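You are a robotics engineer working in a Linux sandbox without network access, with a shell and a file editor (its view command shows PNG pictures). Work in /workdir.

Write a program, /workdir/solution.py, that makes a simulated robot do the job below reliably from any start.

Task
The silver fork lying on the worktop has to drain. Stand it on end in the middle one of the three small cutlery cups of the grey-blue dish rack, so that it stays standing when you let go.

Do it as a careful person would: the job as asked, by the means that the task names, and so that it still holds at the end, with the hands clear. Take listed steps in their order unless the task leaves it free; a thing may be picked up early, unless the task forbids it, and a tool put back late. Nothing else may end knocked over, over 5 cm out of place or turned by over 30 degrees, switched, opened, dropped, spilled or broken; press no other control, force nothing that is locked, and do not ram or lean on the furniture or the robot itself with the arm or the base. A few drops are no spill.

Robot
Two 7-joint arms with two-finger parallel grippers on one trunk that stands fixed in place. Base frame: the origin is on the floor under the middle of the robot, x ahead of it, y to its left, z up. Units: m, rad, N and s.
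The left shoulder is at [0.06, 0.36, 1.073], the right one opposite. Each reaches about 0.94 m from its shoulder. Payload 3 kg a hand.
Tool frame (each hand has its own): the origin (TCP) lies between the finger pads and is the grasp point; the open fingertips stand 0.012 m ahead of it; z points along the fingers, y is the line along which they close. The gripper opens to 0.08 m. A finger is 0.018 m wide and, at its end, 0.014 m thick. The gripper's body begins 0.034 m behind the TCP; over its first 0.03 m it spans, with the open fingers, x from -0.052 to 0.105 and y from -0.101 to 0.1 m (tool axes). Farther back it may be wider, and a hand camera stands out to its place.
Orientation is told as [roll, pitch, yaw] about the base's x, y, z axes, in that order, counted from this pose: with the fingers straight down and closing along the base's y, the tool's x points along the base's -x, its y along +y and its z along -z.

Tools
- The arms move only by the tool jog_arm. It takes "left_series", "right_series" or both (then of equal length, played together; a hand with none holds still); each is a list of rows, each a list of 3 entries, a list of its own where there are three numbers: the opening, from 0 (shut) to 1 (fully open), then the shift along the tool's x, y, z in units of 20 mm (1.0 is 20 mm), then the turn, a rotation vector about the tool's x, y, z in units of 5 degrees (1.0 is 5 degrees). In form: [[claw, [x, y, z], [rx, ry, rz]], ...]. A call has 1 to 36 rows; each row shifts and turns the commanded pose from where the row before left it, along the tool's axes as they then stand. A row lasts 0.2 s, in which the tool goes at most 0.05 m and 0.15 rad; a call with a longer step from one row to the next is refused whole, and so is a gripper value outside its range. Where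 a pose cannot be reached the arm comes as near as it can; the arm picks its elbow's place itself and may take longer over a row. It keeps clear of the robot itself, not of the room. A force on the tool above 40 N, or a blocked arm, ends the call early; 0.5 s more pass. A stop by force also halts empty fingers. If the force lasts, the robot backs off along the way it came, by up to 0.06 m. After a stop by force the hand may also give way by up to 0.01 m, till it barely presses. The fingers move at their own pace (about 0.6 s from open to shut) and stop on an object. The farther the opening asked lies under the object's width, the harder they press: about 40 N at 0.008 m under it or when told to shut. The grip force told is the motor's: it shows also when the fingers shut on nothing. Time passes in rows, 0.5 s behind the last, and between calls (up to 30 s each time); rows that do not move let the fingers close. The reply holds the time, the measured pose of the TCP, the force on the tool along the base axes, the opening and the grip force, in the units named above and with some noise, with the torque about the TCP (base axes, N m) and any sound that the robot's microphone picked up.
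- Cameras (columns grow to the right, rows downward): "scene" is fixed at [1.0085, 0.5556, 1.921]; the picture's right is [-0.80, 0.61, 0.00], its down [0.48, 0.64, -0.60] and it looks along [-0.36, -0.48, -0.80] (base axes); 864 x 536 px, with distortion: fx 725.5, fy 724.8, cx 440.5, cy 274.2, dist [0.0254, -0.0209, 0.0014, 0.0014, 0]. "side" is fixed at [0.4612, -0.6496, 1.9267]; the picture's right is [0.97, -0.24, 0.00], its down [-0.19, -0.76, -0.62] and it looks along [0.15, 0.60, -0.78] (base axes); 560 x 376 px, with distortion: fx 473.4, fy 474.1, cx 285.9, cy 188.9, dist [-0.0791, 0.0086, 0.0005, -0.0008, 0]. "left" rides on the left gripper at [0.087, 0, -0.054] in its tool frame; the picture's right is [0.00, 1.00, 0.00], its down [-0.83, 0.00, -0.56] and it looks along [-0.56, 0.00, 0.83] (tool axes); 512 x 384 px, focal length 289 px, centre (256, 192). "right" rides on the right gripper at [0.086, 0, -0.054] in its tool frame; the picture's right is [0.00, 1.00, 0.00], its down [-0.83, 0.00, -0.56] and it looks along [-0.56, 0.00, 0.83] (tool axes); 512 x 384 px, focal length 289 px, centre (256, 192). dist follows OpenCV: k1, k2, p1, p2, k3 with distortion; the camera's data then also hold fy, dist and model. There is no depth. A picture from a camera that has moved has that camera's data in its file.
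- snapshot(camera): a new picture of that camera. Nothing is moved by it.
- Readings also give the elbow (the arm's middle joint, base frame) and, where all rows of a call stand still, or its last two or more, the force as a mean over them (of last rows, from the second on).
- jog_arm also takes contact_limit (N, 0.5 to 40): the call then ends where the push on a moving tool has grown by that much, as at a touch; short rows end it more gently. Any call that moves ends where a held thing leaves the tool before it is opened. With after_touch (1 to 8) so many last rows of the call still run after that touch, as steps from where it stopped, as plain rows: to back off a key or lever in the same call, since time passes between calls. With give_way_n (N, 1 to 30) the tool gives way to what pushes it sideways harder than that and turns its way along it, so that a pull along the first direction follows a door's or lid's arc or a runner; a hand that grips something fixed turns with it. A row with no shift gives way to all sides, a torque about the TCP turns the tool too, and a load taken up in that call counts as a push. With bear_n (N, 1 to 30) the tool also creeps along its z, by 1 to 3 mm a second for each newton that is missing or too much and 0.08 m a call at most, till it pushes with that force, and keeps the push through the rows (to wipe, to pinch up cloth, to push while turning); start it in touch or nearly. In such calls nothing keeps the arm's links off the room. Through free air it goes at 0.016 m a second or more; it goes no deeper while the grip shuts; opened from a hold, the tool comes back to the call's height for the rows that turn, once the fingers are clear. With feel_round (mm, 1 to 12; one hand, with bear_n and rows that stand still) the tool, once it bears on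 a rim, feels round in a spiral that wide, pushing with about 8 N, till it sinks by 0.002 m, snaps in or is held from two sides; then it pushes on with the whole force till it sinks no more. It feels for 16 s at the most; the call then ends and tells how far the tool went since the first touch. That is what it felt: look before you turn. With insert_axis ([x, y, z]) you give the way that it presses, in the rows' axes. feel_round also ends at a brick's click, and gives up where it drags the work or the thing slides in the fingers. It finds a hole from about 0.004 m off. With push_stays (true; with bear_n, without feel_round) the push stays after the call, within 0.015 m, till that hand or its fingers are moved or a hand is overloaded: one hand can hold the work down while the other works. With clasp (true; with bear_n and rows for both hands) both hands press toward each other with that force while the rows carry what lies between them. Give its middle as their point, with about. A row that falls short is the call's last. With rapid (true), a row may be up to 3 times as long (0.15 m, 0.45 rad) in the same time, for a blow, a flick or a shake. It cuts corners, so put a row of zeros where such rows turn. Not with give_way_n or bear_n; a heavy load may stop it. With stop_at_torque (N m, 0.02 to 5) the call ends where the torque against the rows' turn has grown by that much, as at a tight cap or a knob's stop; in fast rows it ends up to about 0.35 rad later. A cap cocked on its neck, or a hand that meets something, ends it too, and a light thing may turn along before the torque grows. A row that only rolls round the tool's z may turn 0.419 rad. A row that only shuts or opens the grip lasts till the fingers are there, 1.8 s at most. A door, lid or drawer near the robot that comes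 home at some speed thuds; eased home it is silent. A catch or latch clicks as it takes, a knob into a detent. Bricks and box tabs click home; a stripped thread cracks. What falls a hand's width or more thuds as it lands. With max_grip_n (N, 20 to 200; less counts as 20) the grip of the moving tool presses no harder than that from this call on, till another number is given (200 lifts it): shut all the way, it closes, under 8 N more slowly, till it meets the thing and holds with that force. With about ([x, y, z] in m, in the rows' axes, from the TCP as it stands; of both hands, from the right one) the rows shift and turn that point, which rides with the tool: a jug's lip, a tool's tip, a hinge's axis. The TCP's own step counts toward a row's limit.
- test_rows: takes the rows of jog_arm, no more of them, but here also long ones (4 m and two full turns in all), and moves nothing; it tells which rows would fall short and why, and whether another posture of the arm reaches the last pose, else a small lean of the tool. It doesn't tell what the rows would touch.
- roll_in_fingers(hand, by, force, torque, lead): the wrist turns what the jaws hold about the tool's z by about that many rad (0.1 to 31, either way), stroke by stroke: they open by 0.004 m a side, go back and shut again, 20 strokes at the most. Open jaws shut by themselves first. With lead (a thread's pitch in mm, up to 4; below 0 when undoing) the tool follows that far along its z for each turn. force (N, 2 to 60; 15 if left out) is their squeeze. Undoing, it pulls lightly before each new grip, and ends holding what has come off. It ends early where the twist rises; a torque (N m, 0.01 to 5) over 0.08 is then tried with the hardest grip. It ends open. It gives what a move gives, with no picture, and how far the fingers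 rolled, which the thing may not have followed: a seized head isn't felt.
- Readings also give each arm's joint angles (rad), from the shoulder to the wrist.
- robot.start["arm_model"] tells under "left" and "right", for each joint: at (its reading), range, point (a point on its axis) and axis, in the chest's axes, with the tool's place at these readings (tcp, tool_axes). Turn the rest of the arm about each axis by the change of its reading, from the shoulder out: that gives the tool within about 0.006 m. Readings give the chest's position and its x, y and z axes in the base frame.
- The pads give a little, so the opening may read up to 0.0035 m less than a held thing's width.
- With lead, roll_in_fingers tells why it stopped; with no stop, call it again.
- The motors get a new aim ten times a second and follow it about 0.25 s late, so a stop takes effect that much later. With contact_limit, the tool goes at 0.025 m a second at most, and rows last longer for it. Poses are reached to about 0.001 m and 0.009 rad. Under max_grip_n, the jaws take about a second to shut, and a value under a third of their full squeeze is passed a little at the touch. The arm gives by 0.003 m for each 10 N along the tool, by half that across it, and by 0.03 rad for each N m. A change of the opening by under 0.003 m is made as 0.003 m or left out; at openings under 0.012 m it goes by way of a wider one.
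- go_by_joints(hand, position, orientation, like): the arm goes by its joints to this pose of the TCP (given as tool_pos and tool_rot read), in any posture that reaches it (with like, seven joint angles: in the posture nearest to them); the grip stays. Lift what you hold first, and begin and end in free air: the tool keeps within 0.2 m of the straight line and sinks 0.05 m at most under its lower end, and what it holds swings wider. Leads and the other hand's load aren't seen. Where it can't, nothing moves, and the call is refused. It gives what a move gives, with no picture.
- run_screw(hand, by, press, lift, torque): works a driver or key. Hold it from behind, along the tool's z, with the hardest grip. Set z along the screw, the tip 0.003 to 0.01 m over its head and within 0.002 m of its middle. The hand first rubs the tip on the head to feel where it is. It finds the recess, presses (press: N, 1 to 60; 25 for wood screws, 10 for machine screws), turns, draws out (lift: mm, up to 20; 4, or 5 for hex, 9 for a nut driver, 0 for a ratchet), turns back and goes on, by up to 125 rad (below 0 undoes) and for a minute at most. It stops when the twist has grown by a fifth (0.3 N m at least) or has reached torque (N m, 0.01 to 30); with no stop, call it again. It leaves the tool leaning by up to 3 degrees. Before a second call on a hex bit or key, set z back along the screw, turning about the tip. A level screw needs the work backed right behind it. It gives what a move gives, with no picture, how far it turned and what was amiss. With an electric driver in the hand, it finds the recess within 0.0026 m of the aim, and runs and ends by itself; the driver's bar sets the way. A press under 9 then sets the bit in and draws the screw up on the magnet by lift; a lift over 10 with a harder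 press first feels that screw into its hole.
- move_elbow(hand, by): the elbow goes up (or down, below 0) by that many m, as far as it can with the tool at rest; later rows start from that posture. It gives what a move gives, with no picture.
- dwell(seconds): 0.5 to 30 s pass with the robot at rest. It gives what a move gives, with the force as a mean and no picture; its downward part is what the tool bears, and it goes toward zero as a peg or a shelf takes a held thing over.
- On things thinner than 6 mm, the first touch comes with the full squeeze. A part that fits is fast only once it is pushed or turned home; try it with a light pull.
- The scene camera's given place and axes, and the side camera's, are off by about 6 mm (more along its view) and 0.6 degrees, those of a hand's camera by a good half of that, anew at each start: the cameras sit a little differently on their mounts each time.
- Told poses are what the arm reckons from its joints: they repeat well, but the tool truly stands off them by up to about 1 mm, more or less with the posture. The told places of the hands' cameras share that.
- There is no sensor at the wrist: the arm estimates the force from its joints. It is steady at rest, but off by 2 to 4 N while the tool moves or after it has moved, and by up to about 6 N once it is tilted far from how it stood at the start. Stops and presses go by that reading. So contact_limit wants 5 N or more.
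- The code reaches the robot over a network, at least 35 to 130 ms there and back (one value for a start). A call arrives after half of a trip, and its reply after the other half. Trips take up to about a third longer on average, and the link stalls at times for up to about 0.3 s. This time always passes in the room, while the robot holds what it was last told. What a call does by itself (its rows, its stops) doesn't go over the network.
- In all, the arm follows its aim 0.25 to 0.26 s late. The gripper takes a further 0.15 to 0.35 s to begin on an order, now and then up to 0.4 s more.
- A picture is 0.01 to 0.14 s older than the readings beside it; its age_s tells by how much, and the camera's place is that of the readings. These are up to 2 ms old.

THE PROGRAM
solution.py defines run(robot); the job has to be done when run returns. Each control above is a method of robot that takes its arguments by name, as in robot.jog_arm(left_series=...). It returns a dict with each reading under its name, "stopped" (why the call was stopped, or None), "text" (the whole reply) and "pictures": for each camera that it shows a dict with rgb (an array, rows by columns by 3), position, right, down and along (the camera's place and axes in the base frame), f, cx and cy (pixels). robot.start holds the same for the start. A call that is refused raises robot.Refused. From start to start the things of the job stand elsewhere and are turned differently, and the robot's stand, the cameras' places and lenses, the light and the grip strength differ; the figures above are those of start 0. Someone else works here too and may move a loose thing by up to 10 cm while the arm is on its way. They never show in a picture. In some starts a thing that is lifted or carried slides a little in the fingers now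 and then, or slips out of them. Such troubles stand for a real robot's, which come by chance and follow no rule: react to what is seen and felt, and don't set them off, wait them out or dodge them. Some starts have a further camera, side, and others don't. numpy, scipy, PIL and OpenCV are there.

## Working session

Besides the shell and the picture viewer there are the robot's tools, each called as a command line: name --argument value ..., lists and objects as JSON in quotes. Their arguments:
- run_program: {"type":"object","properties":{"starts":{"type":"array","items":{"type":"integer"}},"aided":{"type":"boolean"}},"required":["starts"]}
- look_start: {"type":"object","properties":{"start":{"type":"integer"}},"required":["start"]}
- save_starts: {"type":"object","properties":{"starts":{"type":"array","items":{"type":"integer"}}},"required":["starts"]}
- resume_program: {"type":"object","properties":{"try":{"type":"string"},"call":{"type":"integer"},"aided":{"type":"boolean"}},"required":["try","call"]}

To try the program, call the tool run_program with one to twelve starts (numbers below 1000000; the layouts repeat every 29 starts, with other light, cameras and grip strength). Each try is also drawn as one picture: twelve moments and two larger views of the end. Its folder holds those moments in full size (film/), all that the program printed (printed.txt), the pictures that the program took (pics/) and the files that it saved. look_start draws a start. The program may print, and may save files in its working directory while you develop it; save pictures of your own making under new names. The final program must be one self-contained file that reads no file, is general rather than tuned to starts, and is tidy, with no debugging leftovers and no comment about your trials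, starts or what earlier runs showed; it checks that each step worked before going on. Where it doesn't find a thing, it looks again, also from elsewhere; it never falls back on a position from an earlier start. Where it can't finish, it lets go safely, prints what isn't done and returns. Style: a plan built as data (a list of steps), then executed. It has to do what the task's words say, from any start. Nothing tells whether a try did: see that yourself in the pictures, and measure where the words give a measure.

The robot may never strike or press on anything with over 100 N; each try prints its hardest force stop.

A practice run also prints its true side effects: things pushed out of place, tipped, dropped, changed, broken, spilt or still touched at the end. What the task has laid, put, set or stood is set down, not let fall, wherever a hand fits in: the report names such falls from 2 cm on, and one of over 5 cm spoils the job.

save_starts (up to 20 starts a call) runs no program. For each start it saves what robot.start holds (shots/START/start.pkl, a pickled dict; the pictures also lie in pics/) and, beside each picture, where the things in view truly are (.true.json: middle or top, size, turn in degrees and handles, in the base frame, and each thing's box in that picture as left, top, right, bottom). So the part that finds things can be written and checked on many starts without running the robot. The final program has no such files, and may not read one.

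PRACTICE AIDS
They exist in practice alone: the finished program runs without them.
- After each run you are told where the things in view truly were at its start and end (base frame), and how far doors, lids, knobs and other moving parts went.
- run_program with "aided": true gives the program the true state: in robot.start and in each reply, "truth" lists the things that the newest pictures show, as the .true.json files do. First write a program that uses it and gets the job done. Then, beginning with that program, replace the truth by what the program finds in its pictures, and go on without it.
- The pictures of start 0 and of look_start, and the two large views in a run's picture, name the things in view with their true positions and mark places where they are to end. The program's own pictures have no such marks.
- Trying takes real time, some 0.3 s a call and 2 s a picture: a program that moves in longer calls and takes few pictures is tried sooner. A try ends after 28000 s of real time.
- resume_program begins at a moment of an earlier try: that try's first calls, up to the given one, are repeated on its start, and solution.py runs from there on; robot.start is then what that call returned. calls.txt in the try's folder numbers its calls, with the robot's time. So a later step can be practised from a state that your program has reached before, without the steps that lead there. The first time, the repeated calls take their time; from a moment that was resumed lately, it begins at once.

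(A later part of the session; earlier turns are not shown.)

```bash
cd /workdir && cat mk.sh && wc -l p*.py && cat p0_head.py p1_vision.py
```

```text
#!/bin/bash
cd /workdir; cat p0_head.py p1_vision.py p2_motion.py p3_plan.py p4_job.py "$@" > solution.py; python -c "import ast;ast.parse(open('solution.py').read())"
  103 p0_head.py
  306 p1_vision.py
  195 p2_motion.py
  218 p3_plan.py
  319 p4_job.py
 1141 total
"""Stand the fork on end in the middle cutlery cup of the dish rack.

The hand cameras find the rack, the toaster, the spoon and the fork by matching
their outlines to the pictures. From what is seen a plan is built, as a list of
steps, and then executed. A fork that lies badly is first drawn aside or turned on
the worktop. When a step's check fails, the robot looks again and plans anew.
"""
import copy
import itertools
from collections import namedtuple

import cv2
import numpy as np
from scipy.spatial.transform import Rotation

X, Y, Z = np.eye(3)
FINGERS_DOWN = np.diag([-1.0, 1.0, -1.0])
WORKTOP = 0.90                  # height of a worktop; the fingers feel for it before each grasp
RACK_HEIGHT = 0.088
CUP_DEPTH = 0.085
LABEL_HEIGHT = 0.105            # of the middle of the yellow label on the toaster
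HANDS = ("left", "right")
CAMERA_MOUNT = np.array([0.0866, 0.0, -0.053])
FULL_OPENING = 0.08
EMPTY = 0.0025                  # shut fingers that read less than this hold nothing
SURE = 0.41                     # the score from which a match counts as the fork
ROUNDS = 24                     # of looking, planning and doing, at the most

# Looks for a hand camera, tried in turn: its place, its bearing and its dip.
RACK_LOOKS = (((0.52, 0.20, 1.28), 0, 56), ((0.47, 0.10, 1.30), 0, 56),
              ((0.50, 0.32, 1.30), 0, 56), ((0.58, 0.18, 1.33), 0, 56))
# The places of these are told from the middle cup.
CUP_LOOKS = (((-0.13, 0.23, 0.19), -60, 28), ((-0.04, 0.24, 0.20), -80, 30))
TOASTER_LOOKS = (((-0.20, -0.33, 0.26), 0, 44), ((-0.16, -0.38, 0.20), -10, 40))
FORK_LOOKS = (((-0.11, -0.31, 0.20), 0, 62), ((-0.10, -0.42, 0.22), 35, 56),
              ((-0.01, -0.27, 0.18), 0, 56), ((-0.10, -0.22, 0.22), -35, 60))
# Where the things beside the rack are sought, from the middle cup: x from, to and y from, to.
CUTLERY_AREA = (-0.09, 0.29, -0.62, -0.14)
TOASTER_AREA = (0.05, 0.33, -0.70, -0.20)

# Shapes of the cutlery lying face up, in mm: place along it, half width, height.
FORK_SHAPE = np.array([
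    (-97.5, 0.5, 3.0), (-96, 3.2, 2.9), (-92, 5.3, 2.7), (-80, 5.4, 2.5), (-70, 5.2, 3.0),
    (-50, 4.7, 5.5), (-30, 3.9, 8.5), (-10, 2.9, 10.5), (10, 2.2, 12.0), (18, 3.0, 11.7),
    (25, 6.0, 10.2), (32, 9.0, 7.8), (40, 11.7, 4.7), (47, 12.5, 3.0), (58, 12.2, 2.0),
    (68, 11.8, 4.0), (78, 11.4, 9.0), (88, 11.0, 16.0), (97, 10.7, 21.5)]) / 1000
SPOON_SHAPE = np.array([
    (-94.5, 0.5, 3.0), (-92, 4.0, 3.0), (-86, 6.0, 3.0), (-60, 5.7, 6.0), (-30, 4.7, 11.0),
    (0, 3.4, 16.0), (20, 2.5, 17.0), (34, 2.6, 15.0), (39, 4.0, 14.0), (44, 11.0, 13.0),
    (52, 16.5, 13.0), (65, 19.5, 13.0), (78, 17.0, 13.0), (88, 11.5, 13.0),
    (94.5, 4.0, 13.0)]) / 1000


class Setback(Exception):
    """A step did not work; the robot has to look again and plan anew."""


# ---------------------------------------------------------------- geometry

def turn(axis, degrees):
    return Rotation.from_rotvec(np.radians(degrees) * np.asarray(axis, float)).as_matrix()


def frame(position=(0, 0, 0), axes=np.eye(3)):
    pose = np.eye(4)
    pose[:3, :3], pose[:3, 3] = axes, position
    return pose


def shifted(pose, by):
    return frame(by) @ pose


def carry(pose, points):
    """Points given in a pose's own axes (or in those of many poses), in the outer frame."""
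    return np.asarray(points) @ np.swapaxes(pose[..., :3, :3], -1, -2) + pose[..., None, :3, 3]


def heading(pose):
    return np.degrees(np.arctan2(pose[1, 0], pose[0, 0]))


def footing(pose):
    """The level pose on the worktop that lies under a pose and heads the same way."""
    return frame((*pose[:2, 3], WORKTOP), turn(Z, heading(pose)))


def gap_between(first, second):
    """The distance (m) and the angle (degrees) between two poses."""
    angle = Rotation.from_matrix(first[:3, :3].T @ second[:3, :3]).magnitude()
    return np.linalg.norm(first[:3, 3] - second[:3, 3]), np.degrees(angle)


def spine(shape, along):
    """Points on the middle line of a piece of cutlery."""
    along = np.asarray(along, float)
    return np.stack([along, 0 * along, np.interp(along, shape[:, 0], shape[:, 2])], -1)


def half_width(shape, along):
    return np.interp(along, shape[:, 0], shape[:, 1])


# ---------------------------------------------------------------- vision

# Short pieces of line that a picture should show (weight above 0) or not show (below 0).
Outline = namedtuple("Outline", "points tangents weights")
Match = namedtuple("Match", "score pose")

# The edges of a fully open finger that its hand's camera sees, in mm in the tool frame.
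FINGER_EDGES = (
    ((9, 40, 2.4), (9, 40, -4.7), (9, 48.9, -4.7), (9, 48.9, 10.3)),
    ((9, 40, 10.3), (9, 53.7, 10.3), (9, 53.9, -4.7), (9.5, 62.1, -15)),
    ((9, 40, -4.7), (-9, 40, -4.7), (-9, 48.5, -4.7), (-9.5, 52.2, -13.2)),
    ((9.5, 56.3, -18.6), (9, 47.6, -5.2), (-9, 48.5, -4.7)))
# The corners of a shut finger's tip and of its shank, with a little to spare.
FINGER_PARTS = [np.array([(x, y, z) for x in (-10, 10) for y, z in section]) / 1000 for section in (
    ((-1, 12), (15, 12), (15, -5), (-1, -5)), ((7, -4), (15, -4), (30, -26), (18, -26)))]
# A thing's outline stops fitting when it is slid this far lengthwise; mere long edges fit on.
ASIDE = (-0.07, -0.05, -0.03, 0.03, 0.05, 0.07)


def outline(strokes, spacing):
    """An outline from (polyline, weight) pairs."""
    points, tangents, weights = [], [], []
    for line, weight in strokes:
        run = np.r_[0, np.cumsum(np.linalg.norm(np.diff(line, axis=0), axis=1))]
        marks = np.linspace(0, run[-1], max(2, round(run[-1] / spacing) + 1))
        ends = np.stack([np.interp(marks, run, column) for column in np.transpose(line)], -1)
        steps = np.diff(ends, axis=0)
        lengths = np.linalg.norm(steps, axis=1)
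        points.append(ends[:-1] + steps / 2)
        tangents.append(steps / lengths[:, None])
        weights.append(weight * lengths)
    weights = np.concatenate(weights)
    return Outline(np.vstack(points), np.vstack(tangents), weights / weights[weights > 0].sum())


def cutlery_strokes(shape, halo, across=Y):
    """Both sides of a piece of cutlery, with a band free of edges around it."""
    middle, half = spine(shape, shape[:, 0]), shape[:, 1:2]
    strokes = []
    for sign in (-1, 1):
        strokes.append((middle + sign * half * Y, 1.0))
        strokes.append((middle + sign * (half + halo) * across, -0.6))
        for end, out in ((2, -X), (-1, X)):
            beyond = middle[end] + sign * half[end] * Y + out * 0.01
            strokes.append((np.array([beyond, beyond + out * 0.015]), -0.6))
    return strokes


def fork_outline(side, spacing=0.002, halo=0.005):
    """The outline of the fork as it lies on one of its sides."""
    strokes = cutlery_strokes(FORK_SHAPE, halo, side[1, :3])
    along = np.linspace(0.052, 0.097, 6)
    for sign in (-1, 1):
        for root, tip in ((0.0018, 0.0023), (0.0054, 0.0043), (0.0090, 0.0088)):
            offset = sign * np.linspace(root, tip, len(along))[:, None] * Y
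            strokes.append((spine(FORK_SHAPE, along) + offset, 0.6))
    for gap in (-0.0072, 0, 0.0072):
        strokes.append((spine(FORK_SHAPE, 0.0512) + np.outer((gap - 0.0015, gap + 0.0015), Y), 1.5))
    return outline([(carry(side, line), weight) for line, weight in strokes], spacing)


def rounded_box(near, far, right, left, radius):
    corners = ((far - radius, left - radius), (near + radius, left - radius),
               (near + radius, right + radius), (far - radius, right + radius))
    line = [(x + radius * np.cos(angle), y + radius * np.sin(angle), 0)
            for quarter, (x, y) in enumerate(corners)
            for angle in (quarter + np.linspace(0, 1, 5)) * np.pi / 2]
    return np.array(line + line[:1])


def rack_outline(spacing):
    """The rim of the rack's near end, about the middle of the middle cup's mouth."""
    strokes = [(rounded_box(-0.0235, 0.0235, right, left, 0.013), 1.0)
               for right, left in ((-0.133, -0.048), (-0.035, 0.035), (0.050, 0.138))]
    strokes.append((rounded_box(-0.036, 0.12, -0.151, 0.158, 0.028)[4:16][1:-1], 0.6))
    strokes.append((rounded_box(0.032, 0.12, -0.132, 0.141, 0.022)[4:16][1:-1], 0.6))
    return outline(strokes, spacing)


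def edge_field(rgb, valid, blur):
    """For each pixel, how clearly an edge runs there, with its doubled angle as a 2-vector."""
    logs = cv2.GaussianBlur(np.log(rgb.astype(np.float32) + 16), (0, 0), blur)
    tensor = 0
    for channel in (logs.mean(2), logs[..., 0] - logs[..., 2]):
        dx, dy = (cv2.Sobel(channel, cv2.CV_32F, *order) for order in ((1, 0), (0, 1)))
        energy = dx * dx + dy * dy
        grain = np.percentile(energy[valid], 40) + 1e-4
        tensor = tensor + np.dstack([dy * dy - dx * dx, -2 * dx * dy, energy]) / grain
    return (tensor[..., :2] / (tensor[..., 2:] + 30) * valid[..., None]).astype(np.float32)


class View:
    """A picture of a hand camera; least is the share of an outline that a full score needs in it."""

    def __init__(self, picture, tool, mount=CAMERA_MOUNT, opening=None, least=0.75):
        self.rgb, self.least = np.asarray(picture["rgb"]), least
        self.eye = carry(tool, [mount])[0]
        self.axes = np.array([picture[name] for name in ("right", "down", "along")])
        self.focal = picture["f"]
        self.centre = np.array([picture["cx"], picture["cy"]]) - 0.5
        self.free = np.pad(np.ones(np.array(self.rgb.shape[:2]) - 6, np.uint8), 3)
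        for side in (Y, -Y) if opening is not None else ():
            for part in FINGER_PARTS:
                self.hide(carry(tool, part * (X + side + Z) + side * opening / 2))
        self.edges = edge_field(self.rgb, self.free > 0, 0.8)

    def hide(self, corners):
        """Leave out what a convex body with these corners covers."""
        cv2.fillConvexPoly(self.free, cv2.convexHull(self.pixels(corners).astype(np.int32)), 0)

    def without(self, blocks):
        """The same view, less what these boxes cover."""
        view = copy.copy(self)
        view.free = self.free.copy()
        for block in blocks:
            view.hide(corners(block))
        return view

    def pixels(self, points):
        local = (points - self.eye) @ self.axes.T
        depth = np.maximum(local[..., 2:], 1e-3)
        return (self.centre + self.focal * local[..., :2] / depth).astype(np.float32)

    def shows(self, pixels):
        return cv2.remap(self.free, pixels, None, cv2.INTER_NEAREST) > 0

    def scores(self, shape, poses, blur=0.0):
        """How well the picture shows an outline at each of these poses, from about 0 to 1."""
        field = cv2.GaussianBlur(self.edges, (0, 0), blur) if blur else self.edges
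        at = self.pixels(carry(poses, shape.points))
        run = self.pixels(carry(poses, shape.points + 0.001 * shape.tangents)) - at
        angle = 2 * np.arctan2(run[..., 1], run[..., 0])
        found = cv2.remap(field, at, None, cv2.INTER_LINEAR)
        agreement = found[..., 0] * np.cos(angle) + found[..., 1] * np.sin(angle)
        agreement = np.where(shape.weights < 0, np.maximum(agreement, 0), agreement)
        seen = self.shows(at) * shape.weights
        return (agreement * seen).sum(-1) / np.maximum(np.maximum(seen, 0).sum(-1), self.least)

    def share(self, shape, pose):
        """How much of an outline lies in the open part of the picture."""
        return self.shows(self.pixels(carry(pose[None], shape.points)))[0] @ shape.weights.clip(0)


def search(view, shape, height, area, headings, count):
    """The most likely poses of a level outline within an area (x from, x to, y from, y to)."""
    cell, pad, bins, layer = 0.002, 90, 12, 0.0045
    xs, ys = (np.arange(low - pad * cell, high + pad * cell, cell / 2)
              for low, high in (area[:2], area[2:]))
    levels = np.round((shape.points[:, 2] - shape.points[:, 2].min()) / layer).astype(int)
    maps = {}
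    for level in set(levels):
        z = height + shape.points[levels == level, 2].mean()
        plane = np.stack(np.broadcast_arrays(xs[None], ys[:, None], z), -1)
        at = view.pixels(plane)
        flat = cv2.remap(view.rgb, at, None, cv2.INTER_LINEAR, borderMode=cv2.BORDER_REPLICATE)
        field = cv2.GaussianBlur(edge_field(flat, view.shows(at), 1.0), (0, 0), 1.2)[::2, ::2]
        for k in range(bins):
            angle = 2 * np.pi * k / bins
            maps[level, k] = field @ np.float32([np.cos(angle), np.sin(angle)])
    rows, columns = (n - 2 * pad for n in field.shape[:2])
    top, top_heading = np.full((rows, columns), -1.0), np.zeros((rows, columns))
    for degrees in headings:
        axes = turn(Z, degrees)
        offsets = np.round(shape.points @ axes.T / cell).astype(int) + pad
        tangents = shape.tangents @ axes.T
        slots = np.round(np.arctan2(tangents[:, 1], tangents[:, 0]) / np.pi * bins).astype(int)
        total = np.zeros((rows, columns), np.float32)
        for (i, j, _), level, k, weight in zip(offsets, levels, slots % bins, shape.weights):
            total = cv2.scaleAdd(maps[level, k][j:j + rows, i:i + columns], weight, total)
        total -= np.mean([cv2.warpAffine(total, np.c_[np.eye(2), run / cell * axes[:2, 0]],
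                                         (columns, rows)) for run in ASIDE], 0)
        top_heading[total > top] = degrees
        top = np.maximum(top, total)
    poses = []
    for _ in range(count):
        j, i = np.unravel_index(top.argmax(), top.shape)
        poses.append(frame((xs[2 * (i + pad)], ys[2 * (j + pad)], height),
                           turn(Z, top_heading[j, i])))
        top[max(0, j - 4):j + 5, max(0, i - 4):i + 5] = -1
    return poses


def displaced(pose, moves, pivot):
    """A pose moved by each row of moves: a shift and a rotation vector in its own axes."""
    steps = np.tile(np.eye(4), (len(moves), 1, 1))
    steps[:, :3, :3] = Rotation.from_rotvec(moves[:, 3:]).as_matrix()
    steps[:, :3, 3] = moves[:, :3] + pivot - steps[:, :3, :3] @ pivot
    return pose @ steps


def refine(views, shape, pose, spread, pivot=np.zeros(3), blurs=(2.5, 1.5, 1.0, 0.7, 0.5, 0, 0, 0)):
    """The best match near a pose; spread tells how far off each of its six freedoms may be."""
    random = np.random.default_rng(0)
    spread = np.asarray(spread, float)
    mean, root = np.zeros(6), np.eye(6)
    for blur in blurs:
        draws = np.vstack([mean, mean + random.normal(size=(400, 6)) @ root.T])
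        poses = displaced(pose, draws * spread, pivot)
        scores = np.mean([view.scores(shape, poses, blur) for view in views], 0)
        order = np.argsort(0.004 * (draws[:, spread > 0] ** 2).sum(1) - scores)
        mean = draws[order[0]]
        elite = draws[order[:30]] - mean
        root = np.linalg.cholesky(elite.T @ elite / len(elite) + 1e-4 * np.eye(6))
    return Match(scores[order[0]], poses[order[0]])


FORK = fork_outline(frame())
SPOON = outline(cutlery_strokes(SPOON_SHAPE, 0.005), 0.002)
ROUGH_SPOON = outline(cutlery_strokes(SPOON_SHAPE, 0.007), 0.008)
RACK, ROUGH_RACK = rack_outline(0.003), rack_outline(0.012)
LABEL = outline([(rounded_box(-0.027, 0.027, -0.06, 0.06, 0.001)[:, ::-1], 1.0)], 0.003)
FINGERS = outline([(np.array(edge) * (1, sign, 1) / 1000, 1.0)
                   for edge in FINGER_EDGES for sign in (-1, 1)], 0.0015)
LEVEL_SPREAD = (0.003, 0.003, 0, 0, 0, 0.03)
# The ways in which the fork can lie: face up, face down, and on either edge.
FLAT = (frame(), frame((0, 0, 0.0132), turn(Y, -5.2) @ turn(X, 180)))
ON_EDGE = tuple(frame((0, 0, 0.0102), turn(Y, -3) @ turn(X, roll)) for roll in (-102, 102))


def best(matches):
    return max(matches, key=lambda match: match.score)


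def sweep(views, shape, pose, reach, counts, spread, pivot=np.zeros(3)):
    """The best match on a grid of moves, which reach so far in each freedom, refined."""
    grid = itertools.product(*(np.linspace(-far, far, n) for far, n in zip(reach, counts)))
    poses = displaced(pose, np.array(list(grid)), pivot)
    scores = np.mean([view.scores(shape, poses, 2.0) for view in views], 0)
    return refine(views, shape, poses[scores.argmax()], spread, pivot)


def camera_mount(picture, tool):
    """Where a hand's camera sits in its tool frame, as its own open fingers show it."""
    match = sweep([View(picture, tool)], FINGERS, tool, (0.012,) * 3 + (0,) * 3,
                  (17, 17, 17, 1, 1, 1), (0.001,) * 3 + (0,) * 3)
    return CAMERA_MOUNT - (np.linalg.inv(tool) @ match.pose)[:3, 3] * (match.score > 0.45)


def match_rack(view):
    guesses = search(view, ROUGH_RACK, WORKTOP + RACK_HEIGHT, (0.5, 0.95, -0.1, 0.45),
                     range(-30, 31, 2), 3)
    return best(refine([view], RACK, guess, LEVEL_SPREAD) for guess in guesses)


def follow_rack(view, rack):
    """The rack, near where it was."""
    return sweep([view], RACK, rack, (0.012, 0.012, 0, 0, 0, 0.04), (9, 9, 1, 1, 1, 5), LEVEL_SPREAD)


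def match_toaster(view, area):
    """The toaster's place, told by the middle of the yellow label on its front."""
    xs, ys = np.arange(area[0], area[1], 0.003), np.arange(area[2], area[3], 0.003)
    plane = np.stack(np.broadcast_arrays(xs[None], ys[:, None], WORKTOP + LABEL_HEIGHT), -1)
    at = view.pixels(plane)
    red, green, blue = cv2.split(cv2.remap(view.rgb, at, None, cv2.INTER_LINEAR) + np.float32(8))
    yellow = cv2.blur(np.log(np.minimum(red, 1.15 * green) / blue) * view.shows(at), (11, 35))
    guess = frame(plane[np.unravel_index(yellow.argmax(), yellow.shape)])
    return sweep([view], LABEL, guess, (0.03, 0.03, 0, 0, 0, 0.1), (21, 21, 1, 1, 1, 5),
                 LEVEL_SPREAD)


def match_spoon(view, area):
    guesses = search(view, ROUGH_SPOON, WORKTOP, area, range(0, 360, 3), 3)
    return best(refine([view], SPOON, guess, LEVEL_SPREAD) for guess in guesses)


def match_fork(view, area, sides):
    """The fork anywhere in an area, scored by how well it stands out and differs from a spoon."""
    matches = []
    for side in sides:
        shape, rough = fork_outline(side), fork_outline(side, 0.008, 0.007)
        for guess in search(view, rough, WORKTOP, area, range(0, 360, 3), 3):
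            score, pose = refine([view], shape, guess, LEVEL_SPREAD)
            aside = view.scores(shape, np.array([pose @ frame(run * X) for run in ASIDE]))
            rival = refine([view], SPOON, pose, (0.008, 0.002, 0, 0, 0, 0.03), blurs=(2, 1, 0))
            score -= aside.clip(0).mean() + max(0, rival.score - score)
            matches.append(Match(score, pose @ side))
    return best(matches)


def follow_lying(view, fork):
    """The fork on the worktop, near where it was."""
    side = np.linalg.inv(footing(fork)) @ fork
    score, pose = sweep([view], fork_outline(side), footing(fork), (0.018, 0.012, 0, 0, 0, 0.12),
                        (9, 17, 1, 1, 1, 13), (0.002, 0.001, 0, 0, 0, 0.015))
    return Match(score, pose @ side)


def follow_held(view, tool, in_hand):
    """The fork in the fingers, where it may have slid or swung."""
    pivot = spine(FORK_SHAPE, np.linalg.inv(in_hand)[0, 3])
    spread = (0.003, 0.001, 0.0015, 0.04, 0.04, 0.015)
    still = refine([view], FORK, tool @ in_hand, spread, pivot)
    moved = sweep([view], FORK, tool @ in_hand, (0.024, 0, 0.003, 0, 0.6, 0.05),
                  (13, 1, 3, 1, 25, 5), spread, pivot)
    return moved if moved.score > still.score + 0.05 else still


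def match_standing(views, upright):
    """The part above the rim of a fork that was let go upright in the cup and may lean now."""
    free = carry(upright, FORK.points)[:, 2] > WORKTOP + RACK_HEIGHT + 0.01
    shape = Outline(FORK.points[free], FORK.tangents[free],
                    FORK.weights[free] / FORK.weights[free].clip(0).sum())
    foot = spine(FORK_SHAPE, -0.097 * np.sign(upright[2, 0]))
    return sweep(views, shape, upright, (0, 0.016, 0.008, 0, 0.35, 0.35), (1, 5, 3, 1, 25, 25),
                 (0.003, 0.003, 0.003, 0.2, 0.02, 0.02), foot)
```

```bash
cd /workdir && cat p2_motion.py p3_plan.py
```

```text
# ---------------------------------------------------------------- arms and room

# A box with rounded upright edges.
Box = namedtuple("Box", "pose half rounding")

# The hand as rows of balls in its tool frame, in mm: from, to, radius.
HAND_ROWS = (
    ((0, -82, -55), (0, 82, -55), 23), ((0, -74, -83), (0, 74, -83), 32),
    ((9, -92, -44), (9, 92, -44), 12), ((-9, -92, -44), (-9, 92, -44), 12),
    ((-38, 0, -51), (-38, 0, -64), 21), ((92, 0, -60), (92, 0, -60), 25),
    ((35, 0, -87), (70, 0, -72), 16), ((0, -60, -120), (0, 60, -115), 30),
    ((0, 0, -135), (0, 0, -250), 50))
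RISES = (0, 0, 0.025, 0.05, 0.09, 0.14)     # heights of the arches that a route may take
RESTING = np.array([0.3, 0.3, 0.0, 1.7, 0.0, 1.1, 0.0])
SEEDS = np.array([np.r_[RESTING[:4], roll, bend, twist] for twist in (-3.0, -1.5, 0.0, 1.5)
                  for roll, bend in ((0.0, 1.1), (-1.2, 0.6))])


def box(pose, low, high, rounding=0.0):
    low, high = np.array(low), np.array(high)
    return Box(pose @ frame((low + high) / 2), (high - low) / 2, rounding)


def corners(block):
    return carry(block.pose, block.half * list(itertools.product((-1, 1), repeat=3)))


def ball_rows(rows):
    """Balls (x, y, z, radius), in m, that fill rows given in mm."""
    balls = []
    for first, last, radius in rows:
        count = 1 + int(np.ceil(np.linalg.norm(np.subtract(last, first)) / (1.2 * radius)))
        balls.append(np.c_[np.linspace(first, last, count), np.full(count, radius)])
    return np.vstack(balls) / 1000


def finger_balls(opening):
    side = 500 * opening
    return ball_rows([((0, sign * (side + 7), 4), (0, sign * (side + 16), -28), 11)
                      for sign in (-1, 1)])


def fork_balls(pose):
    along = np.linspace(-0.092, 0.092, 13)
    return np.c_[carry(pose, spine(FORK_SHAPE, along)), half_width(FORK_SHAPE, along) + 0.002]


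def placed(balls, poses):
    centres = carry(poses, balls[:, :3])
    return np.concatenate([centres, np.broadcast_to(balls[:, 3:], centres[..., :1].shape)], -1)


def clearance(balls, boxes):
    """The least gap between each set of balls and any of the boxes."""
    def outside(first, second):
        return (np.hypot(np.maximum(first, 0), np.maximum(second, 0))
                + np.minimum(np.maximum(first, second), 0))

    least = np.full(balls.shape[:-2], np.inf)
    for pose, half, rounding in boxes:
        excess = np.abs((balls[..., :3] - pose[:3, 3]) @ pose[:3, :3]) - half
        level = outside(excess[..., 0] + rounding, excess[..., 1] + rounding) - rounding
        least = np.minimum(least, (outside(level, excess[..., 2]) - balls[..., 3]).min(-1))
    return least


HAND_BALLS = ball_rows(HAND_ROWS)


class Arm:
    """The kinematics and the bulk of one arm; its methods take many postures at once."""

    def __init__(self, start, hand):
        model = start["arm_model"][hand]
        chest = frame(start["chest position"], np.transpose(start["chest axes"]))
        self.zero = np.array(model["at"])
        self.low, self.high = np.transpose(model["range"])
        self.points = carry(chest, model["point"])
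        self.axes = np.array(model["axis"]) @ chest[:3, :3].T
        self.tool = chest @ frame(model["tcp"], np.transpose(model["tool_axes"]))

    def forward(self, postures):
        """The tool's poses, and the places and axes of the joints."""
        chain = np.tile(np.eye(4), (len(postures), 1, 1))
        points, axes = [], []
        for angles, point, axis in zip((postures - self.zero).T, self.points, self.axes):
            points.append(chain[:, :3, :3] @ point + chain[:, :3, 3])
            axes.append(chain[:, :3, :3] @ axis)
            chain = displaced(chain, np.outer(angles, np.r_[0, 0, 0, axis]), point)
        return chain @ self.tool, np.stack(points, 1), np.stack(axes, 1)

    def strain(self, postures):
        """Where each joint stands in its range, from -1 to 1."""
        return (2 * postures - self.low - self.high) / (self.high - self.low)

    def solve(self, poses, postures, rounds=50):
        """Postures that reach the poses, found from these first guesses, and whether they do."""
        for remaining in range(rounds, 0, -1):
            tools, points, axes = self.forward(postures)
            twist = Rotation.from_matrix(poses[..., :3, :3] @ tools[:, :3, :3].swapaxes(1, 2))
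            error = np.c_[4 * (poses[..., :3, 3] - tools[:, :3, 3]), twist.as_rotvec()]
            columns = np.dstack([4 * np.cross(axes, tools[:, None, :3, 3] - points), axes])
            jacobian = columns.swapaxes(1, 2)
            strain = self.strain(postures)[..., None]
            ease = -(0.05 * strain + 0.3 * strain ** 7) * (remaining > 8)
            step = ease + columns @ np.linalg.solve(jacobian @ columns + 0.004 * np.eye(6),
                                                    error[..., None] - jacobian @ ease)
            step /= np.maximum(1, np.abs(step).max(1, keepdims=True) / 0.3)
            postures = np.clip(postures + step[..., 0], self.low + 0.12, self.high - 0.12)
        return postures, np.linalg.norm(error, axis=1) < 0.004

    def reach(self, poses, near):
        """For each pose, an easy posture close to the one given, and whether there is any."""
        seeds = np.vstack([near, SEEDS])
        postures, reached = self.solve(np.repeat(poses, len(seeds), 0),
                                       np.tile(seeds, (len(poses), 1)))
        cost = (0.2 * np.linalg.norm(postures - near, axis=1) + 100 * ~reached
                + np.linalg.norm((postures - RESTING)[:, :5], axis=1)
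                + 2 * np.sum(self.strain(postures) ** 8, 1) + 3 * (postures[:, 5] < 0.25))
        best = cost.reshape(-1, len(seeds)).argmin(1) + len(seeds) * np.arange(len(poses))
        return postures[best], reached[best]

    def bulk(self, postures):
        """The tool's poses, and balls that cover the hand without its fingers, and the forearm."""
        tools, points, _ = self.forward(postures)
        forearm = np.linspace(points[:, 3], points[:, 4], 6, axis=1)
        forearm = np.dstack([forearm, np.full(forearm.shape[:2], 0.08)])
        return tools, np.concatenate([placed(HAND_BALLS, tools), forearm], 1)


class Room:
    """What has been found so far, and the space that it takes."""

    def __init__(self):
        self.rack = self.toaster = self.spoon = self.fork = None
        self.sightings = []         # the fork's pose at each survey

    def area(self, bounds):
        """Bounds that are told from the middle cup, in the base frame."""
        return np.repeat(self.rack[:2, 3], 2) + bounds

    def free_spot(self):
        """A spot on the worktop far enough beside the rack for the hand to turn round."""
        return np.r_[self.rack[:2, 3] + (0.03, -0.315), WORKTOP]

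    def fixtures(self):
        """The worktop, the wall cupboards and the back, which is shunned till the toaster is seen."""
        if self.rack is None:
            return [box(frame(), (0, -2, 0), (2, 2, WORKTOP + 0.15))]
        foot = frame((*self.rack[:2, 3], WORKTOP))
        back = 0.15 if self.toaster is None else 0.34
        return [box(foot, (-0.13, -2, -1), (1, 2, 0)), box(foot, (0.15, -2, 0.47), (1, 2, 2)),
                box(foot, (back, -2, 0), (1, 2, 2))]

    def sink_rim(self):
        return box(footing(self.rack), (-0.06, -0.187, 0), (0.45, 0.2, 0.004))

    def things(self):
        shapes = ((self.rack, (-0.039, -0.153, -RACK_HEIGHT), (0.45, 0.163, 0), 0.028),
                  (self.toaster, (0, -0.215, -LABEL_HEIGHT), (0.162, 0.065, 0.085), 0.015),
                  (self.spoon, (-0.095, -0.007, 0), (0.04, 0.007, 0.018), 0.005),
                  (self.spoon, (0.035, -0.02, 0), (0.095, 0.02, 0.018), 0.015))
        return [box(*shape) for shape in shapes if shape[0] is not None]

    def gaps(self, arm, postures, tips, touching=False):
        """The room left in each posture; tips are the balls of the fingers and their load."""
        tools, bulk = arm.bulk(postures)
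        everything = self.things() + self.fixtures()
        return np.minimum(clearance(bulk, everything),
                          clearance(placed(tips, tools), self.things() if touching else everything))


def find_route(arm, room, first, last, tips, rises=RISES):
    """Postures that lead from the first to the last with room to spare, or None.

    Stops on the way keep the tool near the straight line, or on an arch over it.
    """
    ends = arm.forward(np.array([first, last]))[0][:, :3, 3]
    fewest = int(np.abs(last - first).max() / 1.0) + 1
    routes = []
    for number, rise in enumerate(rises):
        share = np.linspace(0, 1, fewest + min(2 * number, 3) + 1)[:, None]
        stops = first + share * (last - first)
        poses = arm.forward(stops)[0]
        poses[:, :3, 3] = ends[0] + share * (ends[1] - ends[0]) + rise * (Z - X / 4)
        stops[1:-1] = arm.solve(poses, stops, 14)[0][1:-1]
        path = np.linspace(stops[:-1], stops[1:], 14, axis=1).reshape(-1, 7)
        gaps = room.gaps(arm, path, tips)
        if gaps.min() >= min(0.015, gaps[0] - 0.004, max(gaps[-1], 0.004) - 0.004):
            return stops[1:]
        routes.append((gaps.min(), stops[1:]))
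    gap, stops = max(routes, key=lambda route: route[0])
    return stops if gap > 0.004 else None


# ---------------------------------------------------------------- planning

Step = namedtuple("Step", "action arguments", defaults=[()])

# Where along the fork the fingers take it, which end the hand's camera is over (1: the tines,
# -1: the handle), and by how many degrees the hand leans away from that end.
Grip = namedtuple("Grip", "along facing tilt")

HOVER = 0.07                    # height of the look before a grasp
LIFT = 0.035                    # height at which the fork is moved over the worktop

SURVEY = [Step("open_to", (FULL_OPENING,)), Step("find_rack"), Step("find_toaster"),
          Step("find_cutlery")]
LEAVING = [Step("let_go"), Step("withdraw"), Step("check_standing")]


def face_up(fork):
    return fork[2, 2] > 0.5


def on_edge(fork):
    return abs(fork[2, 2]) < 0.5


def opening_for(grip):
    return 2 * half_width(FORK_SHAPE, grip.along) + 0.018


def fingertip_level(axes):
    """The height of the TCP at which the fingertips touch the worktop."""
    return WORKTOP + 0.012 * abs(axes[2, 2]) + 0.009 * abs(axes[2, 0])


def tips_down(place, bearing, tilt):
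    """The tool's pose with the fingertips on the worktop and the camera toward a bearing."""
    axes = turn(Z, bearing + 180) @ turn(Y, tilt) @ FINGERS_DOWN
    return frame((*place[:2], fingertip_level(axes)), axes)


def grasp_pose(fork, grip):
    place = carry(fork, spine(FORK_SHAPE, [grip.along]))[0]
    return tips_down(place, heading(fork) + 90 * (1 - grip.facing), grip.tilt)


def pressing_pose(fork, along, bearing, tilt):
    """The tool's pose at which the lowest edge of the shut fingertips lies on the fork."""
    point = carry(fork, spine(FORK_SHAPE, [along]))[0]
    point[2] += half_width(FORK_SHAPE, along) * abs(fork[2, 1])
    axes = tips_down(point, heading(fork) + bearing, tilt)[:3, :3]
    return frame(point - axes @ (-0.009 * np.sign(tilt), 0, 0.012), axes)


def standing_pose(rack, in_hand, bearing=5):
    """The tool's pose at which the held fork stands upright on the floor of the middle cup."""
    facing = np.sign(in_hand[0, 0])
    down = facing * in_hand[:3, 0]
    across = Y - down[1] * down
    across /= np.linalg.norm(across)
    axes = turn(Z, heading(rack) + bearing) @ np.array([np.cross(down, across), across, -down])
    low_part = carry(in_hand, spine(FORK_SHAPE, facing * np.linspace(0.03, 0.097, 12))) @ axes.T
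    middle = (low_part.min(0) + low_part.max(0)) / 2
    return frame(rack[:3, 3] - (*middle[:2], low_part[:, 2].min() + CUP_DEPTH), axes)


def standing_grips(fork):
    """Grips that leave enough of the fork free to reach the cup's floor, the best first."""
    holds = ((-0.03, 1), (-0.045, 1)) if face_up(fork) else ((0.055, -1),)
    return [Grip(*hold, tilt) for hold in holds for tilt in (30, 37, 25)]


def shifting_grips(fork):
    """Grips that will do to lay the fork elsewhere, the best first."""
    places = (-0.02, -0.035, -0.05, 0.08) if face_up(fork) else (0.055, 0.075, 0.04)
    return [Grip(along, facing, tilt)
            for along in places for tilt in (15, 0, 30, -15, 40) for facing in (1, -1)]


def room_to_work(arm, room, poses, openings, height=HOVER):
    """For poses on the worktop: the least gap on the way down to each, and the postures above."""
    gaps, upper = np.full(len(poses), -1.0), np.zeros((len(poses), 7))
    roomy = np.flatnonzero(clearance(placed(HAND_BALLS, poses), room.things()) > 0)
    if len(roomy):
        upper[roomy], reached = arm.reach(shifted(poses[roomy], height * Z), RESTING)
        lower, follows = arm.solve(poses[roomy], upper[roomy], 20)
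        for index, last in itertools.compress(zip(roomy, lower), reached & follows):
            if np.abs(upper[index] - last).max() < 0.6:
                gaps[index] = room.gaps(arm, np.linspace(upper[index], last, 4),
                                        finger_balls(openings[index]), touching=True).min()
    return gaps, upper


def room_for_grips(arm, room, choices):
    """The same for pairs of a fork's pose and a grip."""
    poses = np.array([grasp_pose(*choice) for choice in choices])
    return room_to_work(arm, room, poses, [opening_for(grip) for _, grip in choices])


def ranked(gaps):
    """The choices that leave the hand room, by that room and by their own order."""
    merit = np.minimum(gaps, 0.015) - np.linspace(0, 0.006, len(gaps))
    return [index for index in np.argsort(-merit) if gaps[index] > 0.004]


def picking_steps(grip, posture):
    return [Step("open_to", (opening_for(grip),)),
            Step("travel", ("right", posture)),
            Step("close_in", (grip, 0.02)),
            Step("close_in", (grip, 0.006)),
            Step("feel_for_worktop"),
            Step("take_hold", (grip,)),
            Step("rise", (LIFT,)),
            Step("check_hold")]


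def standing_plan(arm, room):
    """Steps that take the fork as it lies and stand it in the cup, if the hand has the room."""
    grips = standing_grips(room.fork)
    gaps, postures = room_for_grips(arm, room, [(room.fork, grip) for grip in grips])
    for grip, gap, posture in zip(grips, gaps, postures):
        if gap > 0.012:
            return picking_steps(grip, posture) + [
                Step("carry_to_cup"), Step("aim_at_cup"), Step("lower_into_cup"),
                *LEAVING]
    return None


def better_places(arm, room):
    """Poses of the fork on the free worktop; first those from which it can be stood up."""
    side = np.linalg.inv(footing(room.fork)) @ room.fork
    places = [frame(room.free_spot() + (x, y, 0), turn(Z, heading(room.fork) + degrees)) @ side
              for degrees in sorted(range(-180, 180, 20), key=abs)
              for x in (-0.01, 0.03) for y in (0.015, -0.015)]
    places = [place for place in places if clearance(fork_balls(place), room.things()) > 0.025]
    grip = standing_grips(room.fork)[0]
    gaps, postures = room_for_grips(arm, room, [(place, grip) for place in places])
    good = (gaps > 0.018) & (np.abs(arm.strain(postures)).max(1) < 0.8)
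    nearer = [place for place in places[:24] if gap_between(place, room.fork)[0] > 0.07]
    return list(itertools.compress(places, good)) + nearer


def shifting_plan(arm, room):
    """Steps that lay the fork where the hand has room to take it well, if it can be gripped."""
    grips, places = shifting_grips(room.fork), better_places(arm, room)
    gaps, postures = room_for_grips(arm, room, [(room.fork, grip) for grip in grips])
    for index in ranked(gaps)[:6] if places else ():
        grip, grasp = grips[index], grasp_pose(room.fork, grips[index])
        tips = np.vstack([finger_balls(0.01), fork_balls(np.linalg.inv(grasp) @ room.fork)])
        first = arm.solve(shifted(grasp, LIFT * Z), postures[[index]])[0][0]
        poses = np.array([grasp_pose(place, grip) for place in places])
        there, lasts = room_to_work(arm, room, poses, [opening_for(grip)] * len(poses), LIFT)
        for last in lasts[(there > 0.008) & (np.abs(lasts - first).max(1) < 3.3)][::2]:
            if find_route(arm, room, first, last, tips, RISES[:4]) is not None:
                return picking_steps(grip, postures[index]) + [
                    Step("travel", ("right", last, RISES[:4])), Step("lay_down"),
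                    Step("let_go"), Step("lift_clear")]
    return None


def helpful_draws(room):
    """Free moves of the fork over the worktop, first those that make room for a grip.

    A fork that lies on edge is tipped onto its back instead.
    """
    fork, things = room.fork, room.things()
    if on_edge(fork):
        return [-0.03 * fork[:3, 2] * (X + Y)]
    grasps = np.array([grasp_pose(fork, grip) for grip in shifting_grips(fork)])
    hand = np.vstack([HAND_BALLS, finger_balls(0.035)])
    draws = []
    for length, bearing in itertools.product((0.035, 0.07, 0.11), range(0, 360, 20)):
        way = turn(Z, bearing) @ X * length
        gaps = [clearance(fork_balls(shifted(fork, share * way)), things + [room.sink_rim()])
                for share in np.linspace(0, 1, 9)]
        if min(gaps) > min(gaps[0] - 0.001, 0.005):
            ease = clearance(placed(hand, shifted(grasps, way)), things).max()
            off = np.linalg.norm(fork[:3, 3] + way - room.free_spot())
            draws.append((min(ease, 0.015) - 0.1 * off, way))
    return [way for _, way in sorted(draws, key=lambda draw: -draw[0])]


def drawing_plan(arm, room):
    """Steps that put the shut fingers on the fork and draw it along the worktop."""
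    places = (0.05,) if on_edge(room.fork) else (-0.05, -0.03, 0.04, -0.005, 0.07)
    touches = list(itertools.product(places, range(0, 360, 30), (15, 30, 0, 45)))
    poses = np.array([pressing_pose(room.fork, *touch) for touch in touches])
    gaps, postures = room_to_work(arm, room, poses, [0] * len(poses))
    choices = ranked(gaps)[:24]
    for way in helpful_draws(room)[:12] if choices else ():
        there, lasts = room_to_work(arm, room, shifted(poses[choices], way), [0] * len(choices))
        for index, gap, last in zip(choices, there, lasts):
            if gap > 0.004 and np.abs(last - postures[index]).max() < 0.8:
                return [Step("open_to", (0,)), Step("travel", ("right", postures[index])),
                        Step("press_on", touches[index]), Step("draw", (way,)), Step("lift_clear")]
    return None


def handling_plan(arm, room):
    """The steps that stand the fork up, or else those that bring it to where that can be done.

    Another kind of plan comes first where two tries have left the fork as it lay.
    """
    planners = (drawing_plan,) if on_edge(room.fork) else (standing_plan, shifting_plan, drawing_plan)
    tries = sum(gap_between(pose, room.fork)[0] < 0.015 for pose in room.sightings[:-1])
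    for planner in np.roll(planners, tries // 2):
        plan = planner(arm, room)
        if plan is not None:
            return plan
    raise Setback("the hand has no room at the fork")


def clearing_plan(holding, at_cup):
    """The steps that leave the right hand empty and clear of everything after a setback."""
    if holding:
        return [Step("lift_clear"), Step("carry_back"), Step("lay_down"), Step("let_go"),
                Step("lift_clear")]
    return LEAVING if at_cup else [Step("let_go"), Step("lift_clear")]
```

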